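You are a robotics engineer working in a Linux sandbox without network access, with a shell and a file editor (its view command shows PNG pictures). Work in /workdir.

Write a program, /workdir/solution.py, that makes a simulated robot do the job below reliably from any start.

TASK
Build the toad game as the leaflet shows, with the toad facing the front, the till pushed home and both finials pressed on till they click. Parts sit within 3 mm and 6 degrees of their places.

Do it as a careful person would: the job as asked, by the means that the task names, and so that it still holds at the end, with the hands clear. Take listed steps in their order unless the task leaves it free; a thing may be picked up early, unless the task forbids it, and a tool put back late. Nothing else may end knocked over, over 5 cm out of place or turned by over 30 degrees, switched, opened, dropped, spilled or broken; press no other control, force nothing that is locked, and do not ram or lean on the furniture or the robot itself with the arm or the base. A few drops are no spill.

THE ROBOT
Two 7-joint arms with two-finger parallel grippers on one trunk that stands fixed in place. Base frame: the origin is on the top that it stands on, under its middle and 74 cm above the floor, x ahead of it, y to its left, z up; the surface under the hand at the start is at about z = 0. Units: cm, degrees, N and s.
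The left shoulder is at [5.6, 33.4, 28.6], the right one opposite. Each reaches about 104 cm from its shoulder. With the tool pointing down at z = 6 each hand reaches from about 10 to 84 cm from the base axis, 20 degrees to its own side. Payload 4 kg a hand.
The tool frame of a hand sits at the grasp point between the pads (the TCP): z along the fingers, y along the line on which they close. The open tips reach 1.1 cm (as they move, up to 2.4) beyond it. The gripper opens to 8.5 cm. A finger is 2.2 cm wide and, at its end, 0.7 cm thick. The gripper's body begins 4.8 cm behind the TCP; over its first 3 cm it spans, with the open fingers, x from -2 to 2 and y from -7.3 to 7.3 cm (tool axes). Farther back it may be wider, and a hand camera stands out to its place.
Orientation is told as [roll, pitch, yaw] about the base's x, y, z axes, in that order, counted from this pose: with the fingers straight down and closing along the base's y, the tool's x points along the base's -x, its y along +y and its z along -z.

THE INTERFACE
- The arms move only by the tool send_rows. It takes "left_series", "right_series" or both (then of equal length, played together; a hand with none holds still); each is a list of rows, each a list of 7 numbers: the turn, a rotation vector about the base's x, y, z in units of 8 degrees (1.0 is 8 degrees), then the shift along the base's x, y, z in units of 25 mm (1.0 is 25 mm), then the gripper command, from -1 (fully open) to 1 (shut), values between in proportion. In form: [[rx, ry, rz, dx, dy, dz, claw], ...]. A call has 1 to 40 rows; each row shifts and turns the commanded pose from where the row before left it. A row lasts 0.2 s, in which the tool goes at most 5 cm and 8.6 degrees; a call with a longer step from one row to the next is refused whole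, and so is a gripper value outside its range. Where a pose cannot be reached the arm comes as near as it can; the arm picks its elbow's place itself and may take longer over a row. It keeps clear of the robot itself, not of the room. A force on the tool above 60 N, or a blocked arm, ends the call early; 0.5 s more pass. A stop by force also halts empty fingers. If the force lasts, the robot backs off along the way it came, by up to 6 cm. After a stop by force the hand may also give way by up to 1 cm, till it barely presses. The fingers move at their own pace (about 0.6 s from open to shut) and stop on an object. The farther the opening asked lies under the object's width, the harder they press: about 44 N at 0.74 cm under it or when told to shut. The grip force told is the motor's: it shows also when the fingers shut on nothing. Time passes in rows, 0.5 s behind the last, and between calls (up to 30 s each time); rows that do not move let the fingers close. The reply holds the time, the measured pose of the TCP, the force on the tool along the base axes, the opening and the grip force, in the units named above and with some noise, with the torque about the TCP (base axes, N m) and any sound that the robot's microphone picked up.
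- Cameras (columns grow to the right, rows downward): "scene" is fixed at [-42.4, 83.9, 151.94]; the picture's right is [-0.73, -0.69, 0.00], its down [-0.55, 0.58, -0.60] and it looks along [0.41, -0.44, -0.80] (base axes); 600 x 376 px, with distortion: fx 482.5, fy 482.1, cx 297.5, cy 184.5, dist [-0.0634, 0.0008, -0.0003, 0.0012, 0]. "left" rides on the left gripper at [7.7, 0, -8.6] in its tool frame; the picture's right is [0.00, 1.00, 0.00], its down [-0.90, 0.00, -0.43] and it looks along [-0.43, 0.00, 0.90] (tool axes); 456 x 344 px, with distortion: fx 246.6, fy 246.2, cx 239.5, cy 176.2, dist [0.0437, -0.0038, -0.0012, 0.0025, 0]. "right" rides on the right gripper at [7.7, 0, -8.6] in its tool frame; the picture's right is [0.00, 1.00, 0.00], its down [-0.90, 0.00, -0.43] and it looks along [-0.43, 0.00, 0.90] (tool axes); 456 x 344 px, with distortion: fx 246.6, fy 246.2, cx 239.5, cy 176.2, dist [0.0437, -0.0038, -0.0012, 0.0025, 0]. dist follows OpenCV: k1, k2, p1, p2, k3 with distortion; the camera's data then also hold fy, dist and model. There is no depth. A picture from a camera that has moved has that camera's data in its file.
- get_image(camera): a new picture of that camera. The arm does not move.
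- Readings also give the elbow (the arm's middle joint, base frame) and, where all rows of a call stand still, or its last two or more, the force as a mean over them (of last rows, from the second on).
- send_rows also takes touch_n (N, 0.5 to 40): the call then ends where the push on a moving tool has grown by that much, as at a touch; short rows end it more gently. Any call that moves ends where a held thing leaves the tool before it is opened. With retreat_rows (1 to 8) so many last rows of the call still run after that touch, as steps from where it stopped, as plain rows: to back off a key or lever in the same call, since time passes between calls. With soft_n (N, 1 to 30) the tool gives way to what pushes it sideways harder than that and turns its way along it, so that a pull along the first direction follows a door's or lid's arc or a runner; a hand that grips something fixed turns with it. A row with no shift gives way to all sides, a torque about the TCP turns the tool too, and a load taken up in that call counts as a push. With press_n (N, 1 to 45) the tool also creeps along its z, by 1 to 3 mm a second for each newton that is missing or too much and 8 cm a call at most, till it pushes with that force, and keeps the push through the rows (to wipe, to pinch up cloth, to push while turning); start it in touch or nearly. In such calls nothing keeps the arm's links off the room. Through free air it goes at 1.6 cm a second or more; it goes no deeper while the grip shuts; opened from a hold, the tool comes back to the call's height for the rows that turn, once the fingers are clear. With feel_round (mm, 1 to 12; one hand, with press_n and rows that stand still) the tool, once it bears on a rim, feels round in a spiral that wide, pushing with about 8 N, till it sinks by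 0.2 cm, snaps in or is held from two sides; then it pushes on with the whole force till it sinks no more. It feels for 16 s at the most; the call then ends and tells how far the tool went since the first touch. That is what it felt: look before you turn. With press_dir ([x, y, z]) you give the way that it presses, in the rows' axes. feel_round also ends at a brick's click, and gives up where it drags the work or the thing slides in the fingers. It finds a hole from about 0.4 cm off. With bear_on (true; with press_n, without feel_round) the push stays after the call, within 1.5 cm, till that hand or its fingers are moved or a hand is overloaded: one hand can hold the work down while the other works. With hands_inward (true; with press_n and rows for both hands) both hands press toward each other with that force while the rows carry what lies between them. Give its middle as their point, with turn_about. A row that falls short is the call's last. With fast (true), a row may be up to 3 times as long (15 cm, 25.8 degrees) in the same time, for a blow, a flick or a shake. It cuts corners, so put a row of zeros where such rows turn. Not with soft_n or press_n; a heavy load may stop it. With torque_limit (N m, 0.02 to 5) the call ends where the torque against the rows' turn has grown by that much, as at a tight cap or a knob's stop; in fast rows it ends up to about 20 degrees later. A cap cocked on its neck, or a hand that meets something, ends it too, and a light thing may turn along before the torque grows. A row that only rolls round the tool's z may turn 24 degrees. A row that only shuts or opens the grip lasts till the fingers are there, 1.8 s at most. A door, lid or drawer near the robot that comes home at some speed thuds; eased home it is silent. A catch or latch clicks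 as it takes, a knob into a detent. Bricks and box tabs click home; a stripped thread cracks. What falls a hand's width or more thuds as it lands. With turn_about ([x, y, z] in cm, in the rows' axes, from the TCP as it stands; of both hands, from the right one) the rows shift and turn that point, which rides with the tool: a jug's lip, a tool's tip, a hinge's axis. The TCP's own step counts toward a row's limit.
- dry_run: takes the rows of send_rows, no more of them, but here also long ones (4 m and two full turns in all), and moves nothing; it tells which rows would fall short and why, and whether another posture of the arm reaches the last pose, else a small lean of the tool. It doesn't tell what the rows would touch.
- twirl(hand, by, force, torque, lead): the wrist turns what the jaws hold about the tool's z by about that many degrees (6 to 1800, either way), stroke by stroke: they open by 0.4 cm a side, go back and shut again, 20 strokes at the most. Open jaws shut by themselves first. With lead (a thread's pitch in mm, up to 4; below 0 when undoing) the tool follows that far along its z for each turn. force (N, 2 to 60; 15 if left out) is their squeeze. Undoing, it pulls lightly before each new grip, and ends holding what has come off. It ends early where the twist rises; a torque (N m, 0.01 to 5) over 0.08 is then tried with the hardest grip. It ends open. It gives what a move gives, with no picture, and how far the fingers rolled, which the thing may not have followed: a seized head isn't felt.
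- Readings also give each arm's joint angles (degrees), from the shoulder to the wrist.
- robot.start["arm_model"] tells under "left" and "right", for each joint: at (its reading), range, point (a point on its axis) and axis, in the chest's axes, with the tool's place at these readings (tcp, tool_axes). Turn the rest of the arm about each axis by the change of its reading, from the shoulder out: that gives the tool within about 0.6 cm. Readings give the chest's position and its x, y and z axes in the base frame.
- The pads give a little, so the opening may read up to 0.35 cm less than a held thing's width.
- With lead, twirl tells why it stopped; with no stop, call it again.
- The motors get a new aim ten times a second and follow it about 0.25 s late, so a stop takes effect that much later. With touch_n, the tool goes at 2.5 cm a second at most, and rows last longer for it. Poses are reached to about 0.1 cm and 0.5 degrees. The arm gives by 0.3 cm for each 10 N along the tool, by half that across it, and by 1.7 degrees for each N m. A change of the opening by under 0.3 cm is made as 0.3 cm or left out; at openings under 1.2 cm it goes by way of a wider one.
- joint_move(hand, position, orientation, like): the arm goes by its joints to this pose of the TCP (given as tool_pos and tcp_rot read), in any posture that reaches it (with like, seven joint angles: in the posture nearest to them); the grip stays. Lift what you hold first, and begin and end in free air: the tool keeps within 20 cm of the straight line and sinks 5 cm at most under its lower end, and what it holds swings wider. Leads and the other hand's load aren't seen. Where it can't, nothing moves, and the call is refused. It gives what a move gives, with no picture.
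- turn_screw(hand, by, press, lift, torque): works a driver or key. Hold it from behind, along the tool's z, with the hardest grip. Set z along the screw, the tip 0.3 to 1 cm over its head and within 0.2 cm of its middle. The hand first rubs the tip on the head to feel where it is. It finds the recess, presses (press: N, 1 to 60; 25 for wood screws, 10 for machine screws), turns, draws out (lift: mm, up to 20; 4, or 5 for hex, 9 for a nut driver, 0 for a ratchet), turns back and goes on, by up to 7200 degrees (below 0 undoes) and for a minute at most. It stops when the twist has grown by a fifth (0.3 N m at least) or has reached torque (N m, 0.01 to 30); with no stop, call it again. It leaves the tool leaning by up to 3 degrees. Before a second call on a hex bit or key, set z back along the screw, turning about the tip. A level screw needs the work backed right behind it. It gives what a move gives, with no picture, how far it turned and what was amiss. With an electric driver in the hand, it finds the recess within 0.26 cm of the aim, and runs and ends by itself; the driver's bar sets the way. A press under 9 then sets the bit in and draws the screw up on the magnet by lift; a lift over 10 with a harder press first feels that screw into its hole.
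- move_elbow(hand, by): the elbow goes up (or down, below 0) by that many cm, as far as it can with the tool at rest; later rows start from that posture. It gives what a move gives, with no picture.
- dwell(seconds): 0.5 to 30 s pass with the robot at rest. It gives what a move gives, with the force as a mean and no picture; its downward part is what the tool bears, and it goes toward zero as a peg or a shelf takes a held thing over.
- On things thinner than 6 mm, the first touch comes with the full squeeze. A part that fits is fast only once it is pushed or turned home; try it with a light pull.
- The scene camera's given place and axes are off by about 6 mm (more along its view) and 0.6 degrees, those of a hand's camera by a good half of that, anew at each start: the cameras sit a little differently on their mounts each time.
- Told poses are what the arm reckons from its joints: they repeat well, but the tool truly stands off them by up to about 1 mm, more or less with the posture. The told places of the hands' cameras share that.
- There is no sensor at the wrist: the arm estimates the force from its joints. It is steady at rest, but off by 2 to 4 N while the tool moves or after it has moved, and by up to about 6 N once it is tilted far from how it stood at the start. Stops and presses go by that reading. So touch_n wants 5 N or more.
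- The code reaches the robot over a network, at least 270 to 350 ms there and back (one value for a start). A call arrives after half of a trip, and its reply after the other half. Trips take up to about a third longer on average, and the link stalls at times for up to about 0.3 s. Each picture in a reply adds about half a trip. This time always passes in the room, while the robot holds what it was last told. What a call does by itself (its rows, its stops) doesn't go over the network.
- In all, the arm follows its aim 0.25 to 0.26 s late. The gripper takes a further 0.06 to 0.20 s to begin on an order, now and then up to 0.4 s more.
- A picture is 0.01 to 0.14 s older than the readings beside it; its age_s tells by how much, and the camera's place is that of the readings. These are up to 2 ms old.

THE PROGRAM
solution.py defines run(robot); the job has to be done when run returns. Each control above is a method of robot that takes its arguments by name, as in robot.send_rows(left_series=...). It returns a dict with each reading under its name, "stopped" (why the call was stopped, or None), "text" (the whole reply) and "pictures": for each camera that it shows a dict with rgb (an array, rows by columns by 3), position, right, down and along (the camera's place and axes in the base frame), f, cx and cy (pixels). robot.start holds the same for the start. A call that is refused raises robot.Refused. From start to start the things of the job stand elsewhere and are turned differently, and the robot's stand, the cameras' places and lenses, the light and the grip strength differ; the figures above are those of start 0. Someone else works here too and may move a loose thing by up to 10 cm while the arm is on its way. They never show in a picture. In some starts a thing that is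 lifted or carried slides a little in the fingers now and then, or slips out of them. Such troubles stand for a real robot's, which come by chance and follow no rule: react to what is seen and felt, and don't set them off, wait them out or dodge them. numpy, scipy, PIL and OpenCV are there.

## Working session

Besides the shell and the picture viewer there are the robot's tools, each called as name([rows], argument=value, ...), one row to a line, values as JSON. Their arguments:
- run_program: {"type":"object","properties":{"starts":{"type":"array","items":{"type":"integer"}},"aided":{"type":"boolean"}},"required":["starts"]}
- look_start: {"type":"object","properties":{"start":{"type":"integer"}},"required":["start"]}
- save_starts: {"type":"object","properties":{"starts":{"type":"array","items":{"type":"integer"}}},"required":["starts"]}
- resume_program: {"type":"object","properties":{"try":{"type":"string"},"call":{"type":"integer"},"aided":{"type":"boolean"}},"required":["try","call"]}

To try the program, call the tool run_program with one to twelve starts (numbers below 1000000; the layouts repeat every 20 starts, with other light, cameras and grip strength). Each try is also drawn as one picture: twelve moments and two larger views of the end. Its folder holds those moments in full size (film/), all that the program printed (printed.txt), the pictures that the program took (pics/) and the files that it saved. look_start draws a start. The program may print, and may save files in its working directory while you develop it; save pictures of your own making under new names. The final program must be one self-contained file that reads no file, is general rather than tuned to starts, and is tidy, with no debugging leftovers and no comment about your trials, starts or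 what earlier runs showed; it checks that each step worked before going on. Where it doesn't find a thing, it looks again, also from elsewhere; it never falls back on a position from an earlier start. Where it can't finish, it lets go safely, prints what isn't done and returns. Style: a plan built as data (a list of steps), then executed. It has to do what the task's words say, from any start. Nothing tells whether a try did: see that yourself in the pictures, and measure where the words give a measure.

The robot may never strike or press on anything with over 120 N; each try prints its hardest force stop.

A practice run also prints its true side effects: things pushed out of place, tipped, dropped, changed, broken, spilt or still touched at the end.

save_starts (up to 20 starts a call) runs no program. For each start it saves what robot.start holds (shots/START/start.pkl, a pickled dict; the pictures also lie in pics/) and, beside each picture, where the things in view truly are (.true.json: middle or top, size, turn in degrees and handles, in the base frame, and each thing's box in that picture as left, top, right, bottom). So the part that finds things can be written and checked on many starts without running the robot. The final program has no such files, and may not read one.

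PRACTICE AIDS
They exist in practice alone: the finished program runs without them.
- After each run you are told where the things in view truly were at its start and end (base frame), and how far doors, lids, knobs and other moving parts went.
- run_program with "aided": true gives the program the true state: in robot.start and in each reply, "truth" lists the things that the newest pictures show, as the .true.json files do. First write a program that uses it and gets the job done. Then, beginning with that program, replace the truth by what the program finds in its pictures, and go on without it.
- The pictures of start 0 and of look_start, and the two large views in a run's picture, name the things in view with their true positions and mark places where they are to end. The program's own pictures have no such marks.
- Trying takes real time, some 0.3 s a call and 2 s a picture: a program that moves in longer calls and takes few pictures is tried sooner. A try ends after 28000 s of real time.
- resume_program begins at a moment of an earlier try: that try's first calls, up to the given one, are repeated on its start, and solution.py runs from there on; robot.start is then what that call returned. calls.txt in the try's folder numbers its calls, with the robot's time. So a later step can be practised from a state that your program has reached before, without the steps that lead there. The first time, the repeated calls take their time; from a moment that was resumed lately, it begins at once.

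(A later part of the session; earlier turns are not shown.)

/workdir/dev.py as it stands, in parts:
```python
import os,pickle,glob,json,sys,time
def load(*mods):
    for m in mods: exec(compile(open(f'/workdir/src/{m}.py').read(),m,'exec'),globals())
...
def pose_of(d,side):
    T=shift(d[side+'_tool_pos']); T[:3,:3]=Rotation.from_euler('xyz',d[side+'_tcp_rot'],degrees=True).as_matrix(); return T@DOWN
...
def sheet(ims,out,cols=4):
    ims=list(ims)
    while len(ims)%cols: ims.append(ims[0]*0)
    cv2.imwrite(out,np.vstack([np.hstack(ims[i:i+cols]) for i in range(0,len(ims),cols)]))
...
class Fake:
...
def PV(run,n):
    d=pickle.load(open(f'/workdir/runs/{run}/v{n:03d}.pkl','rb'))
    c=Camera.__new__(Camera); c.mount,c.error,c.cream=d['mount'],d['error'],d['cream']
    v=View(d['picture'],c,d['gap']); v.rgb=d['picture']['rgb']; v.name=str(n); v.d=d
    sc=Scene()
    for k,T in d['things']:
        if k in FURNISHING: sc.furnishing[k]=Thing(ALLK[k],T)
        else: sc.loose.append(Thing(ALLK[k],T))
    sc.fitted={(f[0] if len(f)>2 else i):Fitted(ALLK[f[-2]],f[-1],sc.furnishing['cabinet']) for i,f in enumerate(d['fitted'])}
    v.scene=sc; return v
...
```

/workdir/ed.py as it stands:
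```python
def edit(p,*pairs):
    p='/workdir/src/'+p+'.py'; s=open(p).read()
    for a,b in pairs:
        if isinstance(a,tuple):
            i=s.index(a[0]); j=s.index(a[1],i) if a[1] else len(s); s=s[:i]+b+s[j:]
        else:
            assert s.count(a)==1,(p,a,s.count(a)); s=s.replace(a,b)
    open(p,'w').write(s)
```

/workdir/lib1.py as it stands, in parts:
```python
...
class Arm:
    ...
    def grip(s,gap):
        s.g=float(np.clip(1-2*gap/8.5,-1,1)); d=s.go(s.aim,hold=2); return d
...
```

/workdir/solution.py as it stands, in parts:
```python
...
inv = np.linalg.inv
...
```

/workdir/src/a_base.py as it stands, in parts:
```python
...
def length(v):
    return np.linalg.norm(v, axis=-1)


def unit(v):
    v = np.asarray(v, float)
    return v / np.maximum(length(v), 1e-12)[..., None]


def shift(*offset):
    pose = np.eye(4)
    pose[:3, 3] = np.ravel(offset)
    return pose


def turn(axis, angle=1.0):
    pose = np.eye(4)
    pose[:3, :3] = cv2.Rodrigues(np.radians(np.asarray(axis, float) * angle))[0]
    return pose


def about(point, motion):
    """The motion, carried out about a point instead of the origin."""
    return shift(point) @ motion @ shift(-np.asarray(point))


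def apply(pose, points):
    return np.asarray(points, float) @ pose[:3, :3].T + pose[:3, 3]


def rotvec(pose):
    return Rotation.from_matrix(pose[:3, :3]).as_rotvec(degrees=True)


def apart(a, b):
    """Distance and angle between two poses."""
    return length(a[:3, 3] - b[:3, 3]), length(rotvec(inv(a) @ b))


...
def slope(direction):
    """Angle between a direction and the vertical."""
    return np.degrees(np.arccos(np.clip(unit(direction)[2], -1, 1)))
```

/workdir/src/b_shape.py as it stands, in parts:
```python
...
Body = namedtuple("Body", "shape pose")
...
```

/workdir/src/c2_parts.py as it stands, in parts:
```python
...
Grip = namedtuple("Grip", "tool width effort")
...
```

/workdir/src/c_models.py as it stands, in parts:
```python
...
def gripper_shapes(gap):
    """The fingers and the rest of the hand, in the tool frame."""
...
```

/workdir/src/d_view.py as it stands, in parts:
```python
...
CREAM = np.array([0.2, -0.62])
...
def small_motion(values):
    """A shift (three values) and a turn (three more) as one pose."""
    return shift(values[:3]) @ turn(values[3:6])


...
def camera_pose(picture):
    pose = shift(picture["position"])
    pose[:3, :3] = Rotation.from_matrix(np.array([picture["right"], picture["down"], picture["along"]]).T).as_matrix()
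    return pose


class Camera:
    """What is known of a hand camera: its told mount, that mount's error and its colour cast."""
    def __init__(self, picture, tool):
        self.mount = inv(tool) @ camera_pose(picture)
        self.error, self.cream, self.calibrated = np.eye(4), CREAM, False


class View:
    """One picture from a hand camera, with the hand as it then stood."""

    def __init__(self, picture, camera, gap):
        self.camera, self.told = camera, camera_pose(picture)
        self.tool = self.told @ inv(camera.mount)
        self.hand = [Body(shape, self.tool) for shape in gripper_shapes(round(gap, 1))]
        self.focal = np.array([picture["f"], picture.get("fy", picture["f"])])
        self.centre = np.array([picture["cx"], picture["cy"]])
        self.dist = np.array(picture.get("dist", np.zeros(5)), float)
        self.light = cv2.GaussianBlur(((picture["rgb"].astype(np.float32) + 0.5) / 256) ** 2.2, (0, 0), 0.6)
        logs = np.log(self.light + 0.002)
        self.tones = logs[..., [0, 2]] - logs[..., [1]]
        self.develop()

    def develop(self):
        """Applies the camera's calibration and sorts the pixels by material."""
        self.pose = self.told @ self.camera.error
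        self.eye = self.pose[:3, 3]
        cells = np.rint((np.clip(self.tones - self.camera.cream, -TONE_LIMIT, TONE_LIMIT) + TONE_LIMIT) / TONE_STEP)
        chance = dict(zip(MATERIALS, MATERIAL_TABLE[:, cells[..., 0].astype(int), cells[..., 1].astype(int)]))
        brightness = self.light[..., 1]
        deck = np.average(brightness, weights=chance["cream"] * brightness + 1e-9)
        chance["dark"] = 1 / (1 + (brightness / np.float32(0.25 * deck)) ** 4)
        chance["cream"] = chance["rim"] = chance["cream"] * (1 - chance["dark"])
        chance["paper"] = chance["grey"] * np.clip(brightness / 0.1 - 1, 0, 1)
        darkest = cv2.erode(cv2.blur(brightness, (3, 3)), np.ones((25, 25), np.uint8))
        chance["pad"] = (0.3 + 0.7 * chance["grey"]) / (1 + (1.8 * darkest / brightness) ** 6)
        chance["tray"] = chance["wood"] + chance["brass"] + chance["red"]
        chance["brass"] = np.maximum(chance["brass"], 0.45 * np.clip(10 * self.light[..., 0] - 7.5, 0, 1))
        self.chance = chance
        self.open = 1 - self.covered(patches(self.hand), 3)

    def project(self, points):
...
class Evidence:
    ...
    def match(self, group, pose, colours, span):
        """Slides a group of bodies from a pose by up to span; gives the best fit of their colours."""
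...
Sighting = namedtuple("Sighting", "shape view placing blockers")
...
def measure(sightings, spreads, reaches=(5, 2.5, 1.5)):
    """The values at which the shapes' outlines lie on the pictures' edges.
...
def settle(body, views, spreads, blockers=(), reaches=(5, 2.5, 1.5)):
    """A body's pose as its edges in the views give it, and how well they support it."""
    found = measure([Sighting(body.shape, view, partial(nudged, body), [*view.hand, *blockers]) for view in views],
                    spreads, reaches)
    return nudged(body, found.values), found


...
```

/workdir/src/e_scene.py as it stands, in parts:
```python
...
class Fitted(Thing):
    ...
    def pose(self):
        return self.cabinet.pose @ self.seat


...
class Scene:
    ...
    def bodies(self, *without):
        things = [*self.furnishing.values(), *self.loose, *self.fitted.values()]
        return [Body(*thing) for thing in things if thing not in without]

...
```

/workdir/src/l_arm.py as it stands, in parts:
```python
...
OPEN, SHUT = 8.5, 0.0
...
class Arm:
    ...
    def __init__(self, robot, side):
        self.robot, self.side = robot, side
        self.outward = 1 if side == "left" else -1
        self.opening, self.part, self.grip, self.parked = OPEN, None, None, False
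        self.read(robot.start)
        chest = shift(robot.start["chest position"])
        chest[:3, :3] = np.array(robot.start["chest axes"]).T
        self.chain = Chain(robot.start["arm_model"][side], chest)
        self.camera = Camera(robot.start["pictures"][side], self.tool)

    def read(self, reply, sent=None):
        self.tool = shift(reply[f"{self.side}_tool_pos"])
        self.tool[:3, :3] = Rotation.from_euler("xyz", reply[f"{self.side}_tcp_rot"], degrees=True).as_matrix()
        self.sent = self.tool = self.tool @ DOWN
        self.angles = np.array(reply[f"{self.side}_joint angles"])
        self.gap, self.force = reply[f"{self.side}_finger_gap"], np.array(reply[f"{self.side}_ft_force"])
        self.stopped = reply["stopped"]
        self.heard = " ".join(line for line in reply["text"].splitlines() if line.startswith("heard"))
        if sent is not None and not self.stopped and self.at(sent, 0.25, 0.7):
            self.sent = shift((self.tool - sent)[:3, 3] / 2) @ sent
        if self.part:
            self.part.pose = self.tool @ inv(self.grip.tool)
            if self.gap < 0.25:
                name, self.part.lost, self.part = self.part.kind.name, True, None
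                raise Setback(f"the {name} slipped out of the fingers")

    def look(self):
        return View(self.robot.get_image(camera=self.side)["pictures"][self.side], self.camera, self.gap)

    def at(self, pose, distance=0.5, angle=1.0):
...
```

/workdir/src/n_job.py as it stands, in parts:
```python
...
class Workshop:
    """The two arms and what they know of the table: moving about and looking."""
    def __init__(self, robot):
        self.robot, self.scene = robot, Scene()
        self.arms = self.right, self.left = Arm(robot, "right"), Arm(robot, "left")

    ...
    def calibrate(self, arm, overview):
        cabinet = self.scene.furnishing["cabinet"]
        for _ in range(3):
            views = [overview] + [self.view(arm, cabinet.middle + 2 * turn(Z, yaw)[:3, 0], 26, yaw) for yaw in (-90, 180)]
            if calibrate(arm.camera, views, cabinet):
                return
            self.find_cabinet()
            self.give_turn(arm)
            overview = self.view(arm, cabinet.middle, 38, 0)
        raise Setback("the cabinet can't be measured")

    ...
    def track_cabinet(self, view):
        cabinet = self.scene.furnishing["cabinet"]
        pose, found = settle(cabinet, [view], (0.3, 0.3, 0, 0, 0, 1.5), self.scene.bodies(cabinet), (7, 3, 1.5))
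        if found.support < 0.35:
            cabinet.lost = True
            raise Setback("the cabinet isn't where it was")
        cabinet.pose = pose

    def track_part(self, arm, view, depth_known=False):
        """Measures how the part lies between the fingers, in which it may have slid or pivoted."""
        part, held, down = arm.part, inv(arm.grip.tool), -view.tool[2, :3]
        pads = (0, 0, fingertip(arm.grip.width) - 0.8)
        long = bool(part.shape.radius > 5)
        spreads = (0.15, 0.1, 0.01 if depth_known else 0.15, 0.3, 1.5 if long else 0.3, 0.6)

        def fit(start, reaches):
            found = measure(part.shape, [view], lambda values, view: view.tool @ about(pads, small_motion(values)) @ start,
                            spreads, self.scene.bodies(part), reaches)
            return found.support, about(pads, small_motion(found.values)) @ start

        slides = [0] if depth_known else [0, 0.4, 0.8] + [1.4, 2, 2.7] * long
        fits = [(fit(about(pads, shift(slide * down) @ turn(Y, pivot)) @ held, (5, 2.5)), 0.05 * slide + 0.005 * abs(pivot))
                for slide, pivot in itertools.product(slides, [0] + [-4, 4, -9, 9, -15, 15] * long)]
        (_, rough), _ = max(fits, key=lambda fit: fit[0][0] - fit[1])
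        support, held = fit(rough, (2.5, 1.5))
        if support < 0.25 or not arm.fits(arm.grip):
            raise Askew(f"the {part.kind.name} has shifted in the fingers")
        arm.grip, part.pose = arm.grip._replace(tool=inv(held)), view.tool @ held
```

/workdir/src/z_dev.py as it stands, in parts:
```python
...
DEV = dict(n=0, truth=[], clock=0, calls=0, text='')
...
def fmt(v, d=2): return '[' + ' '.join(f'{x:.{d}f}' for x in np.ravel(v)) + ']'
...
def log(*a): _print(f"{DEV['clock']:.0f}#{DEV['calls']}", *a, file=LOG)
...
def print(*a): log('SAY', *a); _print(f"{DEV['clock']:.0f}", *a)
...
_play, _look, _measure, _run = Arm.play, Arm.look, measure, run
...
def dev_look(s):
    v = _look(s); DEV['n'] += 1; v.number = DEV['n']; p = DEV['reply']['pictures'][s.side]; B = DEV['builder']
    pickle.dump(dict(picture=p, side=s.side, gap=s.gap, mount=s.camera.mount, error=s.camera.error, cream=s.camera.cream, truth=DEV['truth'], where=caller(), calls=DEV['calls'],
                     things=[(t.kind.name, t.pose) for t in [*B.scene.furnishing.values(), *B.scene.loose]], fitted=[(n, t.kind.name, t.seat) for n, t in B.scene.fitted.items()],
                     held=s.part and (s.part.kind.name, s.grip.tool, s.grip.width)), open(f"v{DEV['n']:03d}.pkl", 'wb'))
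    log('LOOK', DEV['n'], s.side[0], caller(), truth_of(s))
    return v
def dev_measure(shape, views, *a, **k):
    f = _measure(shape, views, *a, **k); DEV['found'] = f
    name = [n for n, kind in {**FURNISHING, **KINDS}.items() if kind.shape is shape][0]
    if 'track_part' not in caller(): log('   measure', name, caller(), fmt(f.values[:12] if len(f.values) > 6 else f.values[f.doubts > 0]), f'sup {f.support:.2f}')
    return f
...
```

```bash
cd /workdir && cat > t17.py <<'E'
from dev import *
import re
M=[]
for s in range(20):
    st=Fake(s).start
    for side in 'left','right':
        m=Camera(st['pictures'][side],pose_of(st,side)).mount; M.append(np.r_[m[:3,3],m[:3,0],m[:3,2]])
M=np.array(M); print(M.mean(0).round(4),M.std(0).round(4)); print(np.degrees(np.arctan2(*(M.mean(0)[[6,8]]*(-1,1)))))
N=shift(7.7,0,-8.6)@turn(Y,-25.5)@turn(Z,90)
for run in '011_start1','011_start0':
    last={}; out={'l':[],'r':[]}
    for l in open(f'runs/{run}/log.txt'):
        m=re.match(r'\d+#\d+ ([lr]) \S+ \d+ .*?\[([-\d. ]+)\] e',l)
        if m: last[m[1]]=np.array(m[2].split(),float)
        m=re.match(r'\d+#\d+ LOOK (\d+) ([lr])',l)
        if m and int(m[1])<45:
            v=PV(run,int(m[1])); T=v.told@inv(N); d=T[:3,3]-last[m[2]]; out[m[2]].append(np.r_[d,T[:3,:3].T@d,T[:3,3]])
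    for k,a in out.items():
        a=np.array(a); print(run,k,len(a),'base mean',a[:,:3].mean(0).round(3),'sd',a[:,:3].std(0).round(3),'| tool mean',a[:,3:6].mean(0).round(3),'sd',a[:,3:6].std(0).round(3))
E
python t17.py; python - <<'E'
import pickle
st=pickle.load(open('/workdir/shots/1/start.pkl','rb')); print(st['arm_model']['left']['tcp'],st['arm_model']['left']['tool_axes'],st['chest position'],st['chest axes'],st['left_tool_pos'])
E
```

```text
[ 7.6775e+00  2.5000e-03 -8.6054e+00  0.0000e+00  1.0000e+00 -1.0000e-04
 -4.3040e-01  1.0000e-04  9.0270e-01] [0.0697 0.0779 0.0174 0.0009 0.     0.0011 0.0008 0.0012 0.0004]
25.490398929244414
011_start1 l 19 base mean [ 0.055 -0.117 -0.001] sd [0.026 0.023 0.023] | tool mean [ 0.039  0.102 -0.   ] sd [0.053 0.055 0.023]
011_start1 r 25 base mean [0.041 0.06  0.016] sd [0.025 0.029 0.033] | tool mean [-0.016  0.033 -0.016] sd [0.049 0.054 0.033]
011_start0 l 19 base mean [ 0.057  0.106 -0.003] sd [0.022 0.022 0.022] | tool mean [ 0.015 -0.069  0.007] sd [0.063 0.081 0.021]
011_start0 r 25 base mean [-0.077 -0.024  0.011] sd [0.022 0.026 0.034] | tool mean [-0.029 -0.027 -0.011] sd [0.063 0.047 0.034]
[41.72, 19.24, 6.17] [[-1.0, 0.0022, 0.0003], [0.0022, 1.0, -0.0007], [-0.0003, -0.0007, -1.0]] [0.0, -0.0, 28.58] [[1.0, -0.0002, 0.0], [0.0002, 1.0, 0.0], [0.0, 0.0, 1.0]] [41.73, 19.24, 34.76]
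```

```bash
cd /workdir && python - <<'E'
from ed import edit
edit('d_view',
('''    def __init__(self, picture, camera, gap):
        self.camera, self.told = camera, camera_pose(picture)
        self.tool = self.told @ inv(camera.mount)
        self.hand = [Body(shape, self.tool) for shape in gripper_shapes(round(gap, 1))]
''','''    def __init__(self, picture, camera, gap, reading):
        self.camera, self.told, self.gap, self.reading = camera, camera_pose(picture), gap, reading
'''),
('''        self.pose = self.told @ self.camera.error
        self.eye = self.pose[:3, 3]
''','''        self.pose, self.tool = self.told @ self.camera.error, self.told @ inv(self.camera.mount)
        self.eye, self.hand = self.pose[:3, 3], [Body(shape, self.tool) for shape in gripper_shapes(round(self.gap, 1))]
'''),
('self.error, self.cream, self.calibrated = np.eye(4), CREAM, False','self.error, self.cream = np.eye(4), CREAM'))
edit('l_arm',
('''        self.opening, self.part, self.grip, self.parked = OPEN, None, None, False
''','''        self.opening, self.part, self.grip, self.parked = OPEN, None, None, False
        self.offset = np.zeros(3)
'''),
('self.tool = shift(reply[f"{self.side}_tool_pos"])','self.tool = shift(reply[f"{self.side}_tool_pos"] + self.offset)'),
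('''self.camera, self.gap)
''','''self.camera, self.gap, self.tool)

    def reconcile(self, views):
        """The tool's readings are off by a fixed shift. Views with the hand turned tell it from the camera's mount."""
        rows = np.vstack([np.c_[view.reading[:3, :3], X, Y] for view in views])
        answer = np.linalg.lstsq(rows, np.ravel([(view.told - view.reading)[:3, 3] for view in views]), rcond=None)[0]
        turns = Rotation.from_matrix([view.reading[:3, :3].T @ view.told[:3, :3] for view in views])
        self.camera.mount = shift(answer[:3]) @ turn(turns.mean().as_rotvec(degrees=True))
        offset = np.r_[answer[3:], 0]
        self.offset, self.tool, self.sent = self.offset + offset, shift(offset) @ self.tool, shift(offset) @ self.sent
        for view in views:
            view.develop()
'''))
edit('n_job',('''            if calibrate(arm.camera''','''            arm.reconcile(views)
            if calibrate(arm.camera'''),
(('''        spreads = (0.15, 0.1, 0.01 if''','''        slides = [0] if depth'''),'''        spreads = (0.15, 0.03, 0.01 if depth_known else 0.15, 0.1, 1.5 if long else 0.3, 0.1 if long else 0.6)
        blockers = [*view.hand, *self.scene.bodies(part)]

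        def fit(start, reaches):
            def moved(values):
                return about(pads, small_motion(values)) @ start

            found = measure([Sighting(part.shape, view, lambda values: view.tool @ moved(values), blockers)], spreads, reaches)
            return found.support, moved(found.values)

'''))
edit('z_dev',('''def dev_measure(shape, views, *a, **k):
    f = _measure(shape, views, *a, **k); DEV['found'] = f
''','''def dev_measure(sightings, *a, **k):
    f = _measure(sightings, *a, **k); DEV['found'] = f; shape = sightings[0].shape
'''),("fmt(f.values[:12] if","fmt(f.values[:15] if"),("dict(picture=p, side=s.side,","dict(picture=p, reading=s.tool, side=s.side,"))
s=open('dev.py').read().replace("v=View(d['picture'],c,d['gap'])","v=View(d['picture'],c,d['gap'],d.get('reading'))"); open('dev.py','w').write(s)
E
sed -n '/def track_part/,$p' src/n_job.py
```

```text
    def track_part(self, arm, view, depth_known=False):
        """Measures how the part lies between the fingers, in which it may have slid or pivoted."""
        part, held, down = arm.part, inv(arm.grip.tool), -view.tool[2, :3]
        pads = (0, 0, fingertip(arm.grip.width) - 0.8)
        long = bool(part.shape.radius > 5)
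        spreads = (0.15, 0.03, 0.01 if depth_known else 0.15, 0.1, 1.5 if long else 0.3, 0.1 if long else 0.6)
        blockers = [*view.hand, *self.scene.bodies(part)]

        def fit(start, reaches):
            def moved(values):
                return about(pads, small_motion(values)) @ start

            found = measure([Sighting(part.shape, view, lambda values: view.tool @ moved(values), blockers)], spreads, reaches)
            return found.support, moved(found.values)

        slides = [0] if depth_known else [0, 0.4, 0.8] + [1.4, 2, 2.7] * long
        fits = [(fit(about(pads, shift(slide * down) @ turn(Y, pivot)) @ held, (5, 2.5)), 0.05 * slide + 0.005 * abs(pivot))
                for slide, pivot in itertools.product(slides, [0] + [-4, 4, -9, 9, -15, 15] * long)]
        (_, rough), _ = max(fits, key=lambda fit: fit[0][0] - fit[1])
        support, held = fit(rough, (2.5, 1.5))
        if support < 0.25 or not arm.fits(arm.grip):
            raise Askew(f"the {part.kind.name} has shifted in the fingers")
        arm.grip, part.pose = arm.grip._replace(tool=inv(held)), view.tool @ held
```

```bash
cd /workdir && python - <<'E'
from ed import edit
edit('d_view',
('''    """The points where a view shows a shape's outline against another colour; their pixels, normals and colours."""''',
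 '''    """The points where a view shows a shape against another colour, or a fold of a wall; their pixels, normals and colours."""'''),
('''    chosen = np.flatnonzero((rays * edges.first).sum(1) * (rays * edges.second).sum(1) < 0)
''','''    facing = np.sort([(unit(rays) * normals).sum(1) for normals in (edges.first, edges.second)], axis=0)
    folds = (facing[0] > 0.12) & (edges.colours == "red") & ((edges.first * edges.second).sum(1) < 0.5)
    edges = edges._replace(colours=np.where(folds, "fold", edges.colours))
    chosen = np.flatnonzero(folds | (facing[0] * facing[1] < 0))
'''),
('''        rise = length(rise - 0.75 * (rise @ unit(tone))[..., None] * unit(tone))[:, 3:-3]
''','''        shading = 0.6 if colour == "fold" else 0.75
        rise = length(rise - shading * (rise @ unit(tone))[..., None] * unit(tone))[:, 3:-3]
'''),
('''        fitting = (0.05 + chance[:, :-10]) * (1.1 - chance[:, 10:])
''','''        fitting = (0.05 + chance[:, :-10]) * (chance[:, 10:] if colour == "fold" else 1.1 - chance[:, 10:])
'''),
('''"pad": "grey", ''','''"pad": "grey", "fold": "red", '''),
('''        chance["paper"] =''','''        chance["fold"] = chance["red"]
        chance["paper"] ='''))
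E
cat > t18.py <<'E'
from dev import *
import dev
load('n_job')
CAL=pickle.load(open('tmp/cal.pkl','rb')); N=shift(7.68,0,-8.605)@turn(Y,-25.5)@turn(Z,90)
run=sys.argv[1]; W=dev.Workshop.__new__(dev.Workshop)
class A:
    def fits(s,g): return True
arm=A(); first=True
_m=dev.measure
def m(*a,**k): dev.F=_m(*a,**k); return dev.F
dev.measure=m
for n in eval(sys.argv[2]):
    v=PV(run,n); name,g,wd=v.d['held']
    if v.reading is None:
        v.camera.error=inv(N)@v.camera.mount@CAL[run,'left']; v.camera.mount=N; v.develop()
    W.scene=v.scene; arm.part=[t for t in v.scene.loose if t.kind.name==name and apart(t.pose,v.tool@inv(g))[0]<1][0]
    if first: arm.grip=Grip(g,wd,0); first=False
    cab=v.scene.furnishing['cabinet']
    if n>32: W.track_cabinet(v)
    W.track_part(arm,v); h=inv(arm.grip.tool); t=[t for t in v.d['truth'] if name in t['name']][0]
    print(n,h[:3,3].round(2),rotvec(h@inv(np.round(h))).round(1),f'{dev.F.support:.2f}',dev.F.doubts[[0,2,4]].round(2),'tilt',t['tilt'],f'{slope(arm.part.pose[:3,2]):.1f}','true-est',(v.tool[:3,:3].T@(t['centre']-arm.part.middle)).round(2),'feet',apply(inv(cab.pose)@arm.part.pose,[(9.4,0,0),(-9.4,0,0)]).round(2).tolist())
E
sed -i 's/^def load(\*mods):/def load(*mods):/' dev.py; python t18.py 011_start1 "range(32,52)"
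```

```text
32 [-3.81 -0.    5.38] [-0.  1.  0.] 0.80 [0.01 0.06 0.16] tilt 0 0.8 true-est [ 0.   -0.15 -0.21] feet [[7.95, 27.6, 8.28], [-10.81, 28.74, 8.0]]
33 [-3.8  -0.01  5.3 ] [0.  0.9 0.1] 0.76 [0.01 0.06 0.15] tilt 1 0.6 true-est [-0.01 -0.09 -0.1 ] feet [[9.57, 7.92, 18.65], [-9.22, 7.71, 18.85]]
34 [-3.8  -0.01  5.28] [0.1 0.7 0. ] 0.77 [0.01 0.05 0.13] tilt 1 0.4 true-est [ 0.   -0.16 -0.15] feet [[9.48, 7.74, 15.84], [-9.32, 7.53, 15.97]]
35 [-3.79 -0.02  5.23] [0.1 1.2 0. ] 0.78 [0.02 0.05 0.25] tilt 0 0.5 true-est [ 0.07 -0.13 -0.06] feet [[9.49, 7.62, 15.08], [-9.31, 7.56, 14.9]]
36 [-3.78 -0.02  5.27] [0.1 1.2 0. ] 0.73 [0.01 0.05 0.16] tilt 0 0.4 true-est [-0.02 -0.1  -0.  ] feet [[9.47, 7.64, 15.98], [-9.33, 7.6, 15.91]]
37 [-3.76 -0.02  5.22] [0.1 1.7 0. ] 0.79 [0.02 0.06 0.19] tilt 0 0.6 true-est [ 0.06 -0.1  -0.01] feet [[9.49, 7.64, 15.13], [-9.31, 7.6, 14.95]]
38 [-3.74 -0.03  5.27] [0.1 1.9 0.1] 0.81 [0.01 0.05 0.15] tilt 0 0.3 true-est [ 0.04 -0.15 -0.03] feet [[9.52, 7.67, 15.96], [-9.28, 7.48, 15.88]]
39 [-3.74 -0.03  5.26] [0.  2.1 0.1] 0.80 [0.01 0.05 0.19] tilt 0 0.2 true-est [ 0.01 -0.13 -0.02] feet [[9.53, 7.64, 15.06], [-9.27, 7.48, 14.99]]
40 [-3.53 -0.03  5.54] [0.1 6.  0.1] 0.75 [0.02 0.06 0.21] tilt 3 3.8 true-est [ 0.02 -0.11  0.1 ] feet [[9.67, 7.64, 16.28], [-9.09, 7.64, 15.04]]
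41 [-3.63 -0.02  5.53] [0.1 4.1 0.1] 0.77 [0.02 0.06 0.27] tilt 0 1.4 true-est [-0.03 -0.11  0.02] feet [[9.32, 7.61, 14.83], [-9.47, 7.61, 15.3]]
42 [-3.5  -0.02  5.62] [0.1 6.4 0.1] 0.77 [0.01 0.05 0.17] tilt 0 0.9 true-est [ 0.05 -0.11 -0.07] feet [[9.52, 7.69, 16.02], [-9.27, 7.7, 15.75]]
43 [-3.55 -0.02  5.51] [0.1 5.9 0.1] 0.76 [0.02 0.06 0.22] tilt 0 0.4 true-est [ 0.06 -0.13  0.03] feet [[9.5, 7.68, 15.15], [-9.3, 7.52, 15.03]]
44 [-3.5  -0.02  5.6 ] [0.1 6.4 0.1] 0.76 [0.01 0.05 0.16] tilt 0 0.6 true-est [ 0.09 -0.09  0.02] feet [[9.48, 7.65, 15.96], [-9.32, 7.66, 15.78]]
45 [-3.5  -0.02  5.59] [0.1 6.6 0. ] 0.76 [0.02 0.06 0.24] tilt 0 0.4 true-est [ 0.03 -0.1  -0.03] feet [[9.51, 7.6, 15.09], [-9.29, 7.62, 14.96]]
46 [-3.48 -0.02  5.6 ] [0.1 6.7 0.1] 0.75 [0.01 0.06 0.18] tilt 0 0.6 true-est [-0.01 -0.09 -0.07] feet [[9.46, 7.61, 18.87], [-9.34, 7.64, 18.68]]
47 [-3.48 -0.02  5.59] [0.1 6.9 0. ] 0.78 [0.01 0.05 0.17] tilt 0 0.7 true-est [ 0.08 -0.11  0.02] feet [[9.61, 7.59, 16.1], [-9.19, 7.62, 15.86]]
48 [-3.48 -0.02  5.59] [0.1 6.9 0. ] 0.78 [0.02 0.05 0.2 ] tilt 0 0.6 true-est [ 0.04 -0.07 -0.06] feet [[9.51, 7.63, 15.09], [-9.29, 7.63, 14.9]]
49 [-3.46 -0.01  5.6 ] [0.1 7.1 0. ] 0.72 [0.01 0.05 0.17] tilt 0 0.6 true-est [ 0.03 -0.08 -0.01] feet [[9.51, 7.72, 16.02], [-9.29, 7.57, 15.87]]
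50 [-3.47 -0.01  5.62] [0.1 7.1 0. ] 0.72 [0.02 0.06 0.21] tilt 0 0.3 true-est [ 0.08 -0.15 -0.04] feet [[9.45, 7.69, 15.05], [-9.34, 7.49, 14.99]]
51 [-3.43 -0.01  5.64] [0.  7.6 0. ] 0.74 [0.01 0.06 0.18] tilt 0 0.6 true-est [ 0.02 -0.15  0.05] feet [[9.54, 7.6, 16.0], [-9.26, 7.57, 15.8]]
```

```bash
cd /workdir && cat > t19.py <<'E'
from dev import *
CAL=pickle.load(open('tmp/cal.pkl','rb')); ims=[]
for run,n,kind in ('011_start1',6,'back wall'),('011_start0',34,'back wall'),('011_start1',6,'side wall'),('011_start0',6,'side wall'):
    v=PV(run,n); w=PV(run,n+1); v.camera.error=CAL[run,'left']; v.develop()
    th=sorted([t for t in w.scene.loose if t.kind.name==kind],key=lambda t:t.pose[1,3])[0]
    T,f=settle(th,[v,PV(run,n-1)],(.2,.2,0,0,0,1),w.scene.bodies(th)); e=apply(inv(T),v.eye); y=.4*np.sign(e[1]); print(e.round(1))
    P=np.stack(np.meshgrid(np.arange(-10,10,1/65),y,np.arange(8.8,6.4 if kind[0]=='b' else 2.3,-1/65),indexing='ij'),-1)[:,0].transpose(1,0,2)
    im=cv2.remap(v.rgb,v.project(apply(T,P)).astype(np.float32),None,cv2.INTER_CUBIC)[...,::-1].copy()
    im=np.ascontiguousarray((255*np.clip(im/max(1,np.percentile(im,99)),0,1)**.7).astype(np.uint8))
    for x,yy,z in th.shape.edges.points:
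        if abs(yy-y)<.01: cv2.circle(im,(int((x+10)*65),int((8.8-z)*65)),1,(255,255,0),-1)
    ims.append(im)
cv2.imwrite('tmp/a.png',np.vstack(ims[:3]))
E
python t19.py
```

```text
[  0.3 -13.5  33.2]
[-1.5 -9.3 33.3]
[ 0.3 -2.4 33.2]
[ 0.4 -1.7 33.4]
```

View /workdir/tmp/a.png

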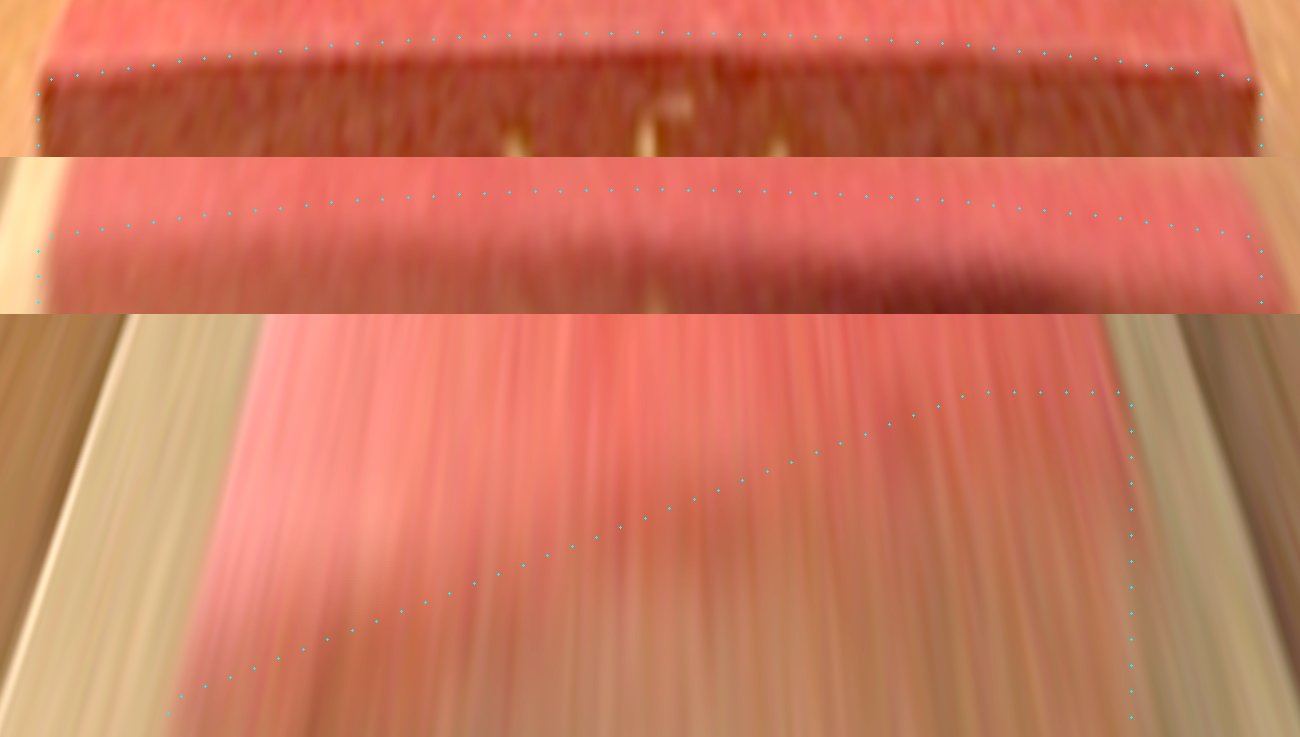

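```bash
cd /workdir && cat > t19.py <<'E'
from dev import *
for kind in 'back wall','side wall':
  c=[]
  for f in glob.glob('runs/0*/v*.pkl'):
    d=pickle.load(open(f,'rb'))
    if 'things' not in d or d['held'] and 'wall' in d['held'][0]: continue
    P=camera_pose(d['picture'])
    for i,(k,T) in enumerate(d['things']):
        if k==kind:
            e=apply(inv(T),P[:3,3])-(0,0,8); q=apply(inv(P)@T,[(-9,0,8),(9,0,8),(-9,0,0),(9,0,0)]); uv=q[:,:2]/q[:,2:]*246+(240,176)
            if np.all((uv>10)&(uv<(446,334))) and np.all(uv[:,1]<250): c.append((abs(e[1])/length(e)**2,f,i,e.round(0)))
  c.sort(key=lambda x:-x[0]); ims=[]
  for s,f,i,e in c[:2]:
    run,n=f.split('/')[1],int(f[-7:-4]); v=PV(run,n); th=[*v.scene.furnishing.values(),*v.scene.loose][i]; print(f,e)
    T,fd=settle(th,[v],(.2,.2,0,0,0,1),v.scene.bodies(th)); y=.4*np.sign(e[1])
    P=np.stack(np.meshgrid(np.arange(-10,10,1/34),y,np.arange(9,-.5,-1/34),indexing='ij'),-1)[:,0].transpose(1,0,2)
    im=cv2.remap(v.rgb,v.project(apply(T,P)).astype(np.float32),None,cv2.INTER_CUBIC)[...,::-1].copy()
    im=np.ascontiguousarray((255*np.clip(im/max(1,np.percentile(im,99)),0,1)**.7).astype(np.uint8))
    for x,yy,z in th.shape.edges.points:
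        if abs(yy-y)<.01: cv2.circle(im,(int((x+10)*34),int((9-z)*34)),1,(255,255,0),-1)
    ims.append(im)
  globals()[kind[0]]=ims
sheet(b+s,'tmp/a.png',2)
E
python t19.py
```

```text
runs/011_start0/v023.pkl [ 10. -17.  23.]
runs/011_start0/v025.pkl [ 10. -17.  24.]
```

View /workdir/tmp/a.png

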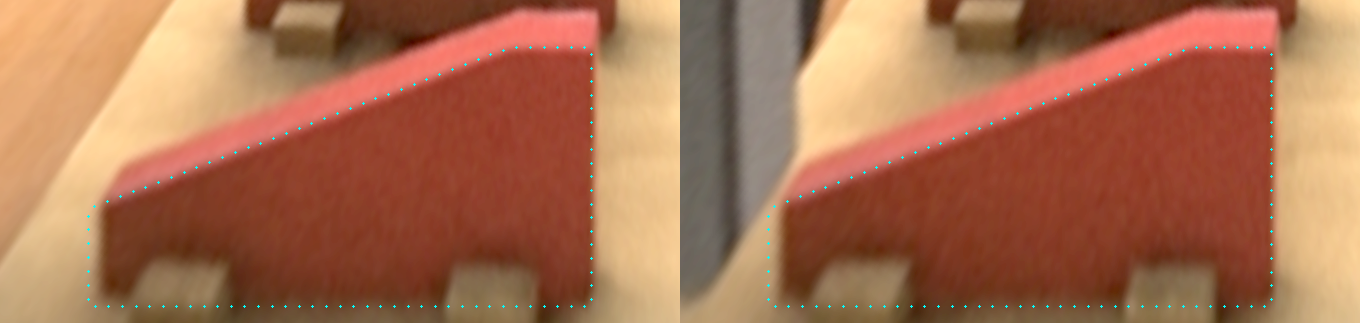

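```bash
cd /workdir && ls && wc -l src/*.py && cat build.py && cat ed.py
```

```text
build.py
dev.py
ed.py
ex1.py
exp_small.py
geo.py
lib0.py
lib1.py
lib2.py
m1.py
m2.py
m3.py
m4.py
m5.py
m6.py
m7.py
m8.py
m9.py
mk.py
pics
runs
shots
solution.py
src
start0
t1.py
t10.py
t11.py
t12.py
t13.py
t14.py
t15.py
t16.py
t17.py
t18.py
t19.py
t2.py
t3.py
t4.py
t5.py
t6.py
t7.py
t8.py
t9.py
t_kin.py
tmp
viz.py
   85 src/a_base.py
  146 src/b_shape.py
  131 src/c2_parts.py
   65 src/c_models.py
  325 src/d_view.py
  182 src/e_scene.py
   72 src/k_kin.py
  163 src/l_arm.py
  124 src/m_plan.py
  171 src/n_job.py
  287 src/o_build.py
   80 src/z_dev.py
 1831 total
import sys,glob,os
files=sorted(glob.glob('/workdir/src/*.py'))
if 'final' in sys.argv: files=[f for f in files if 'z_dev' not in f]
files.sort(key=lambda f:os.path.basename(f).replace('c2_','c_z'))
text='\n\n\n'.join(open(f).read().strip('\n') for f in files)+'\n'
compile(text,'solution.py','exec'); open('/workdir/solution.py','w').write(text); print(len(text.split('\n')),'lines')
def edit(p,*pairs):
    p='/workdir/src/'+p+'.py'; s=open(p).read()
    for a,b in pairs:
        if isinstance(a,tuple):
            i=s.index(a[0]); j=s.index(a[1],i) if a[1] else len(s); s=s[:i]+b+s[j:]
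        else:
            assert s.count(a)==1,(p,a,s.count(a)); s=s.replace(a,b)
    open(p,'w').write(s)
```

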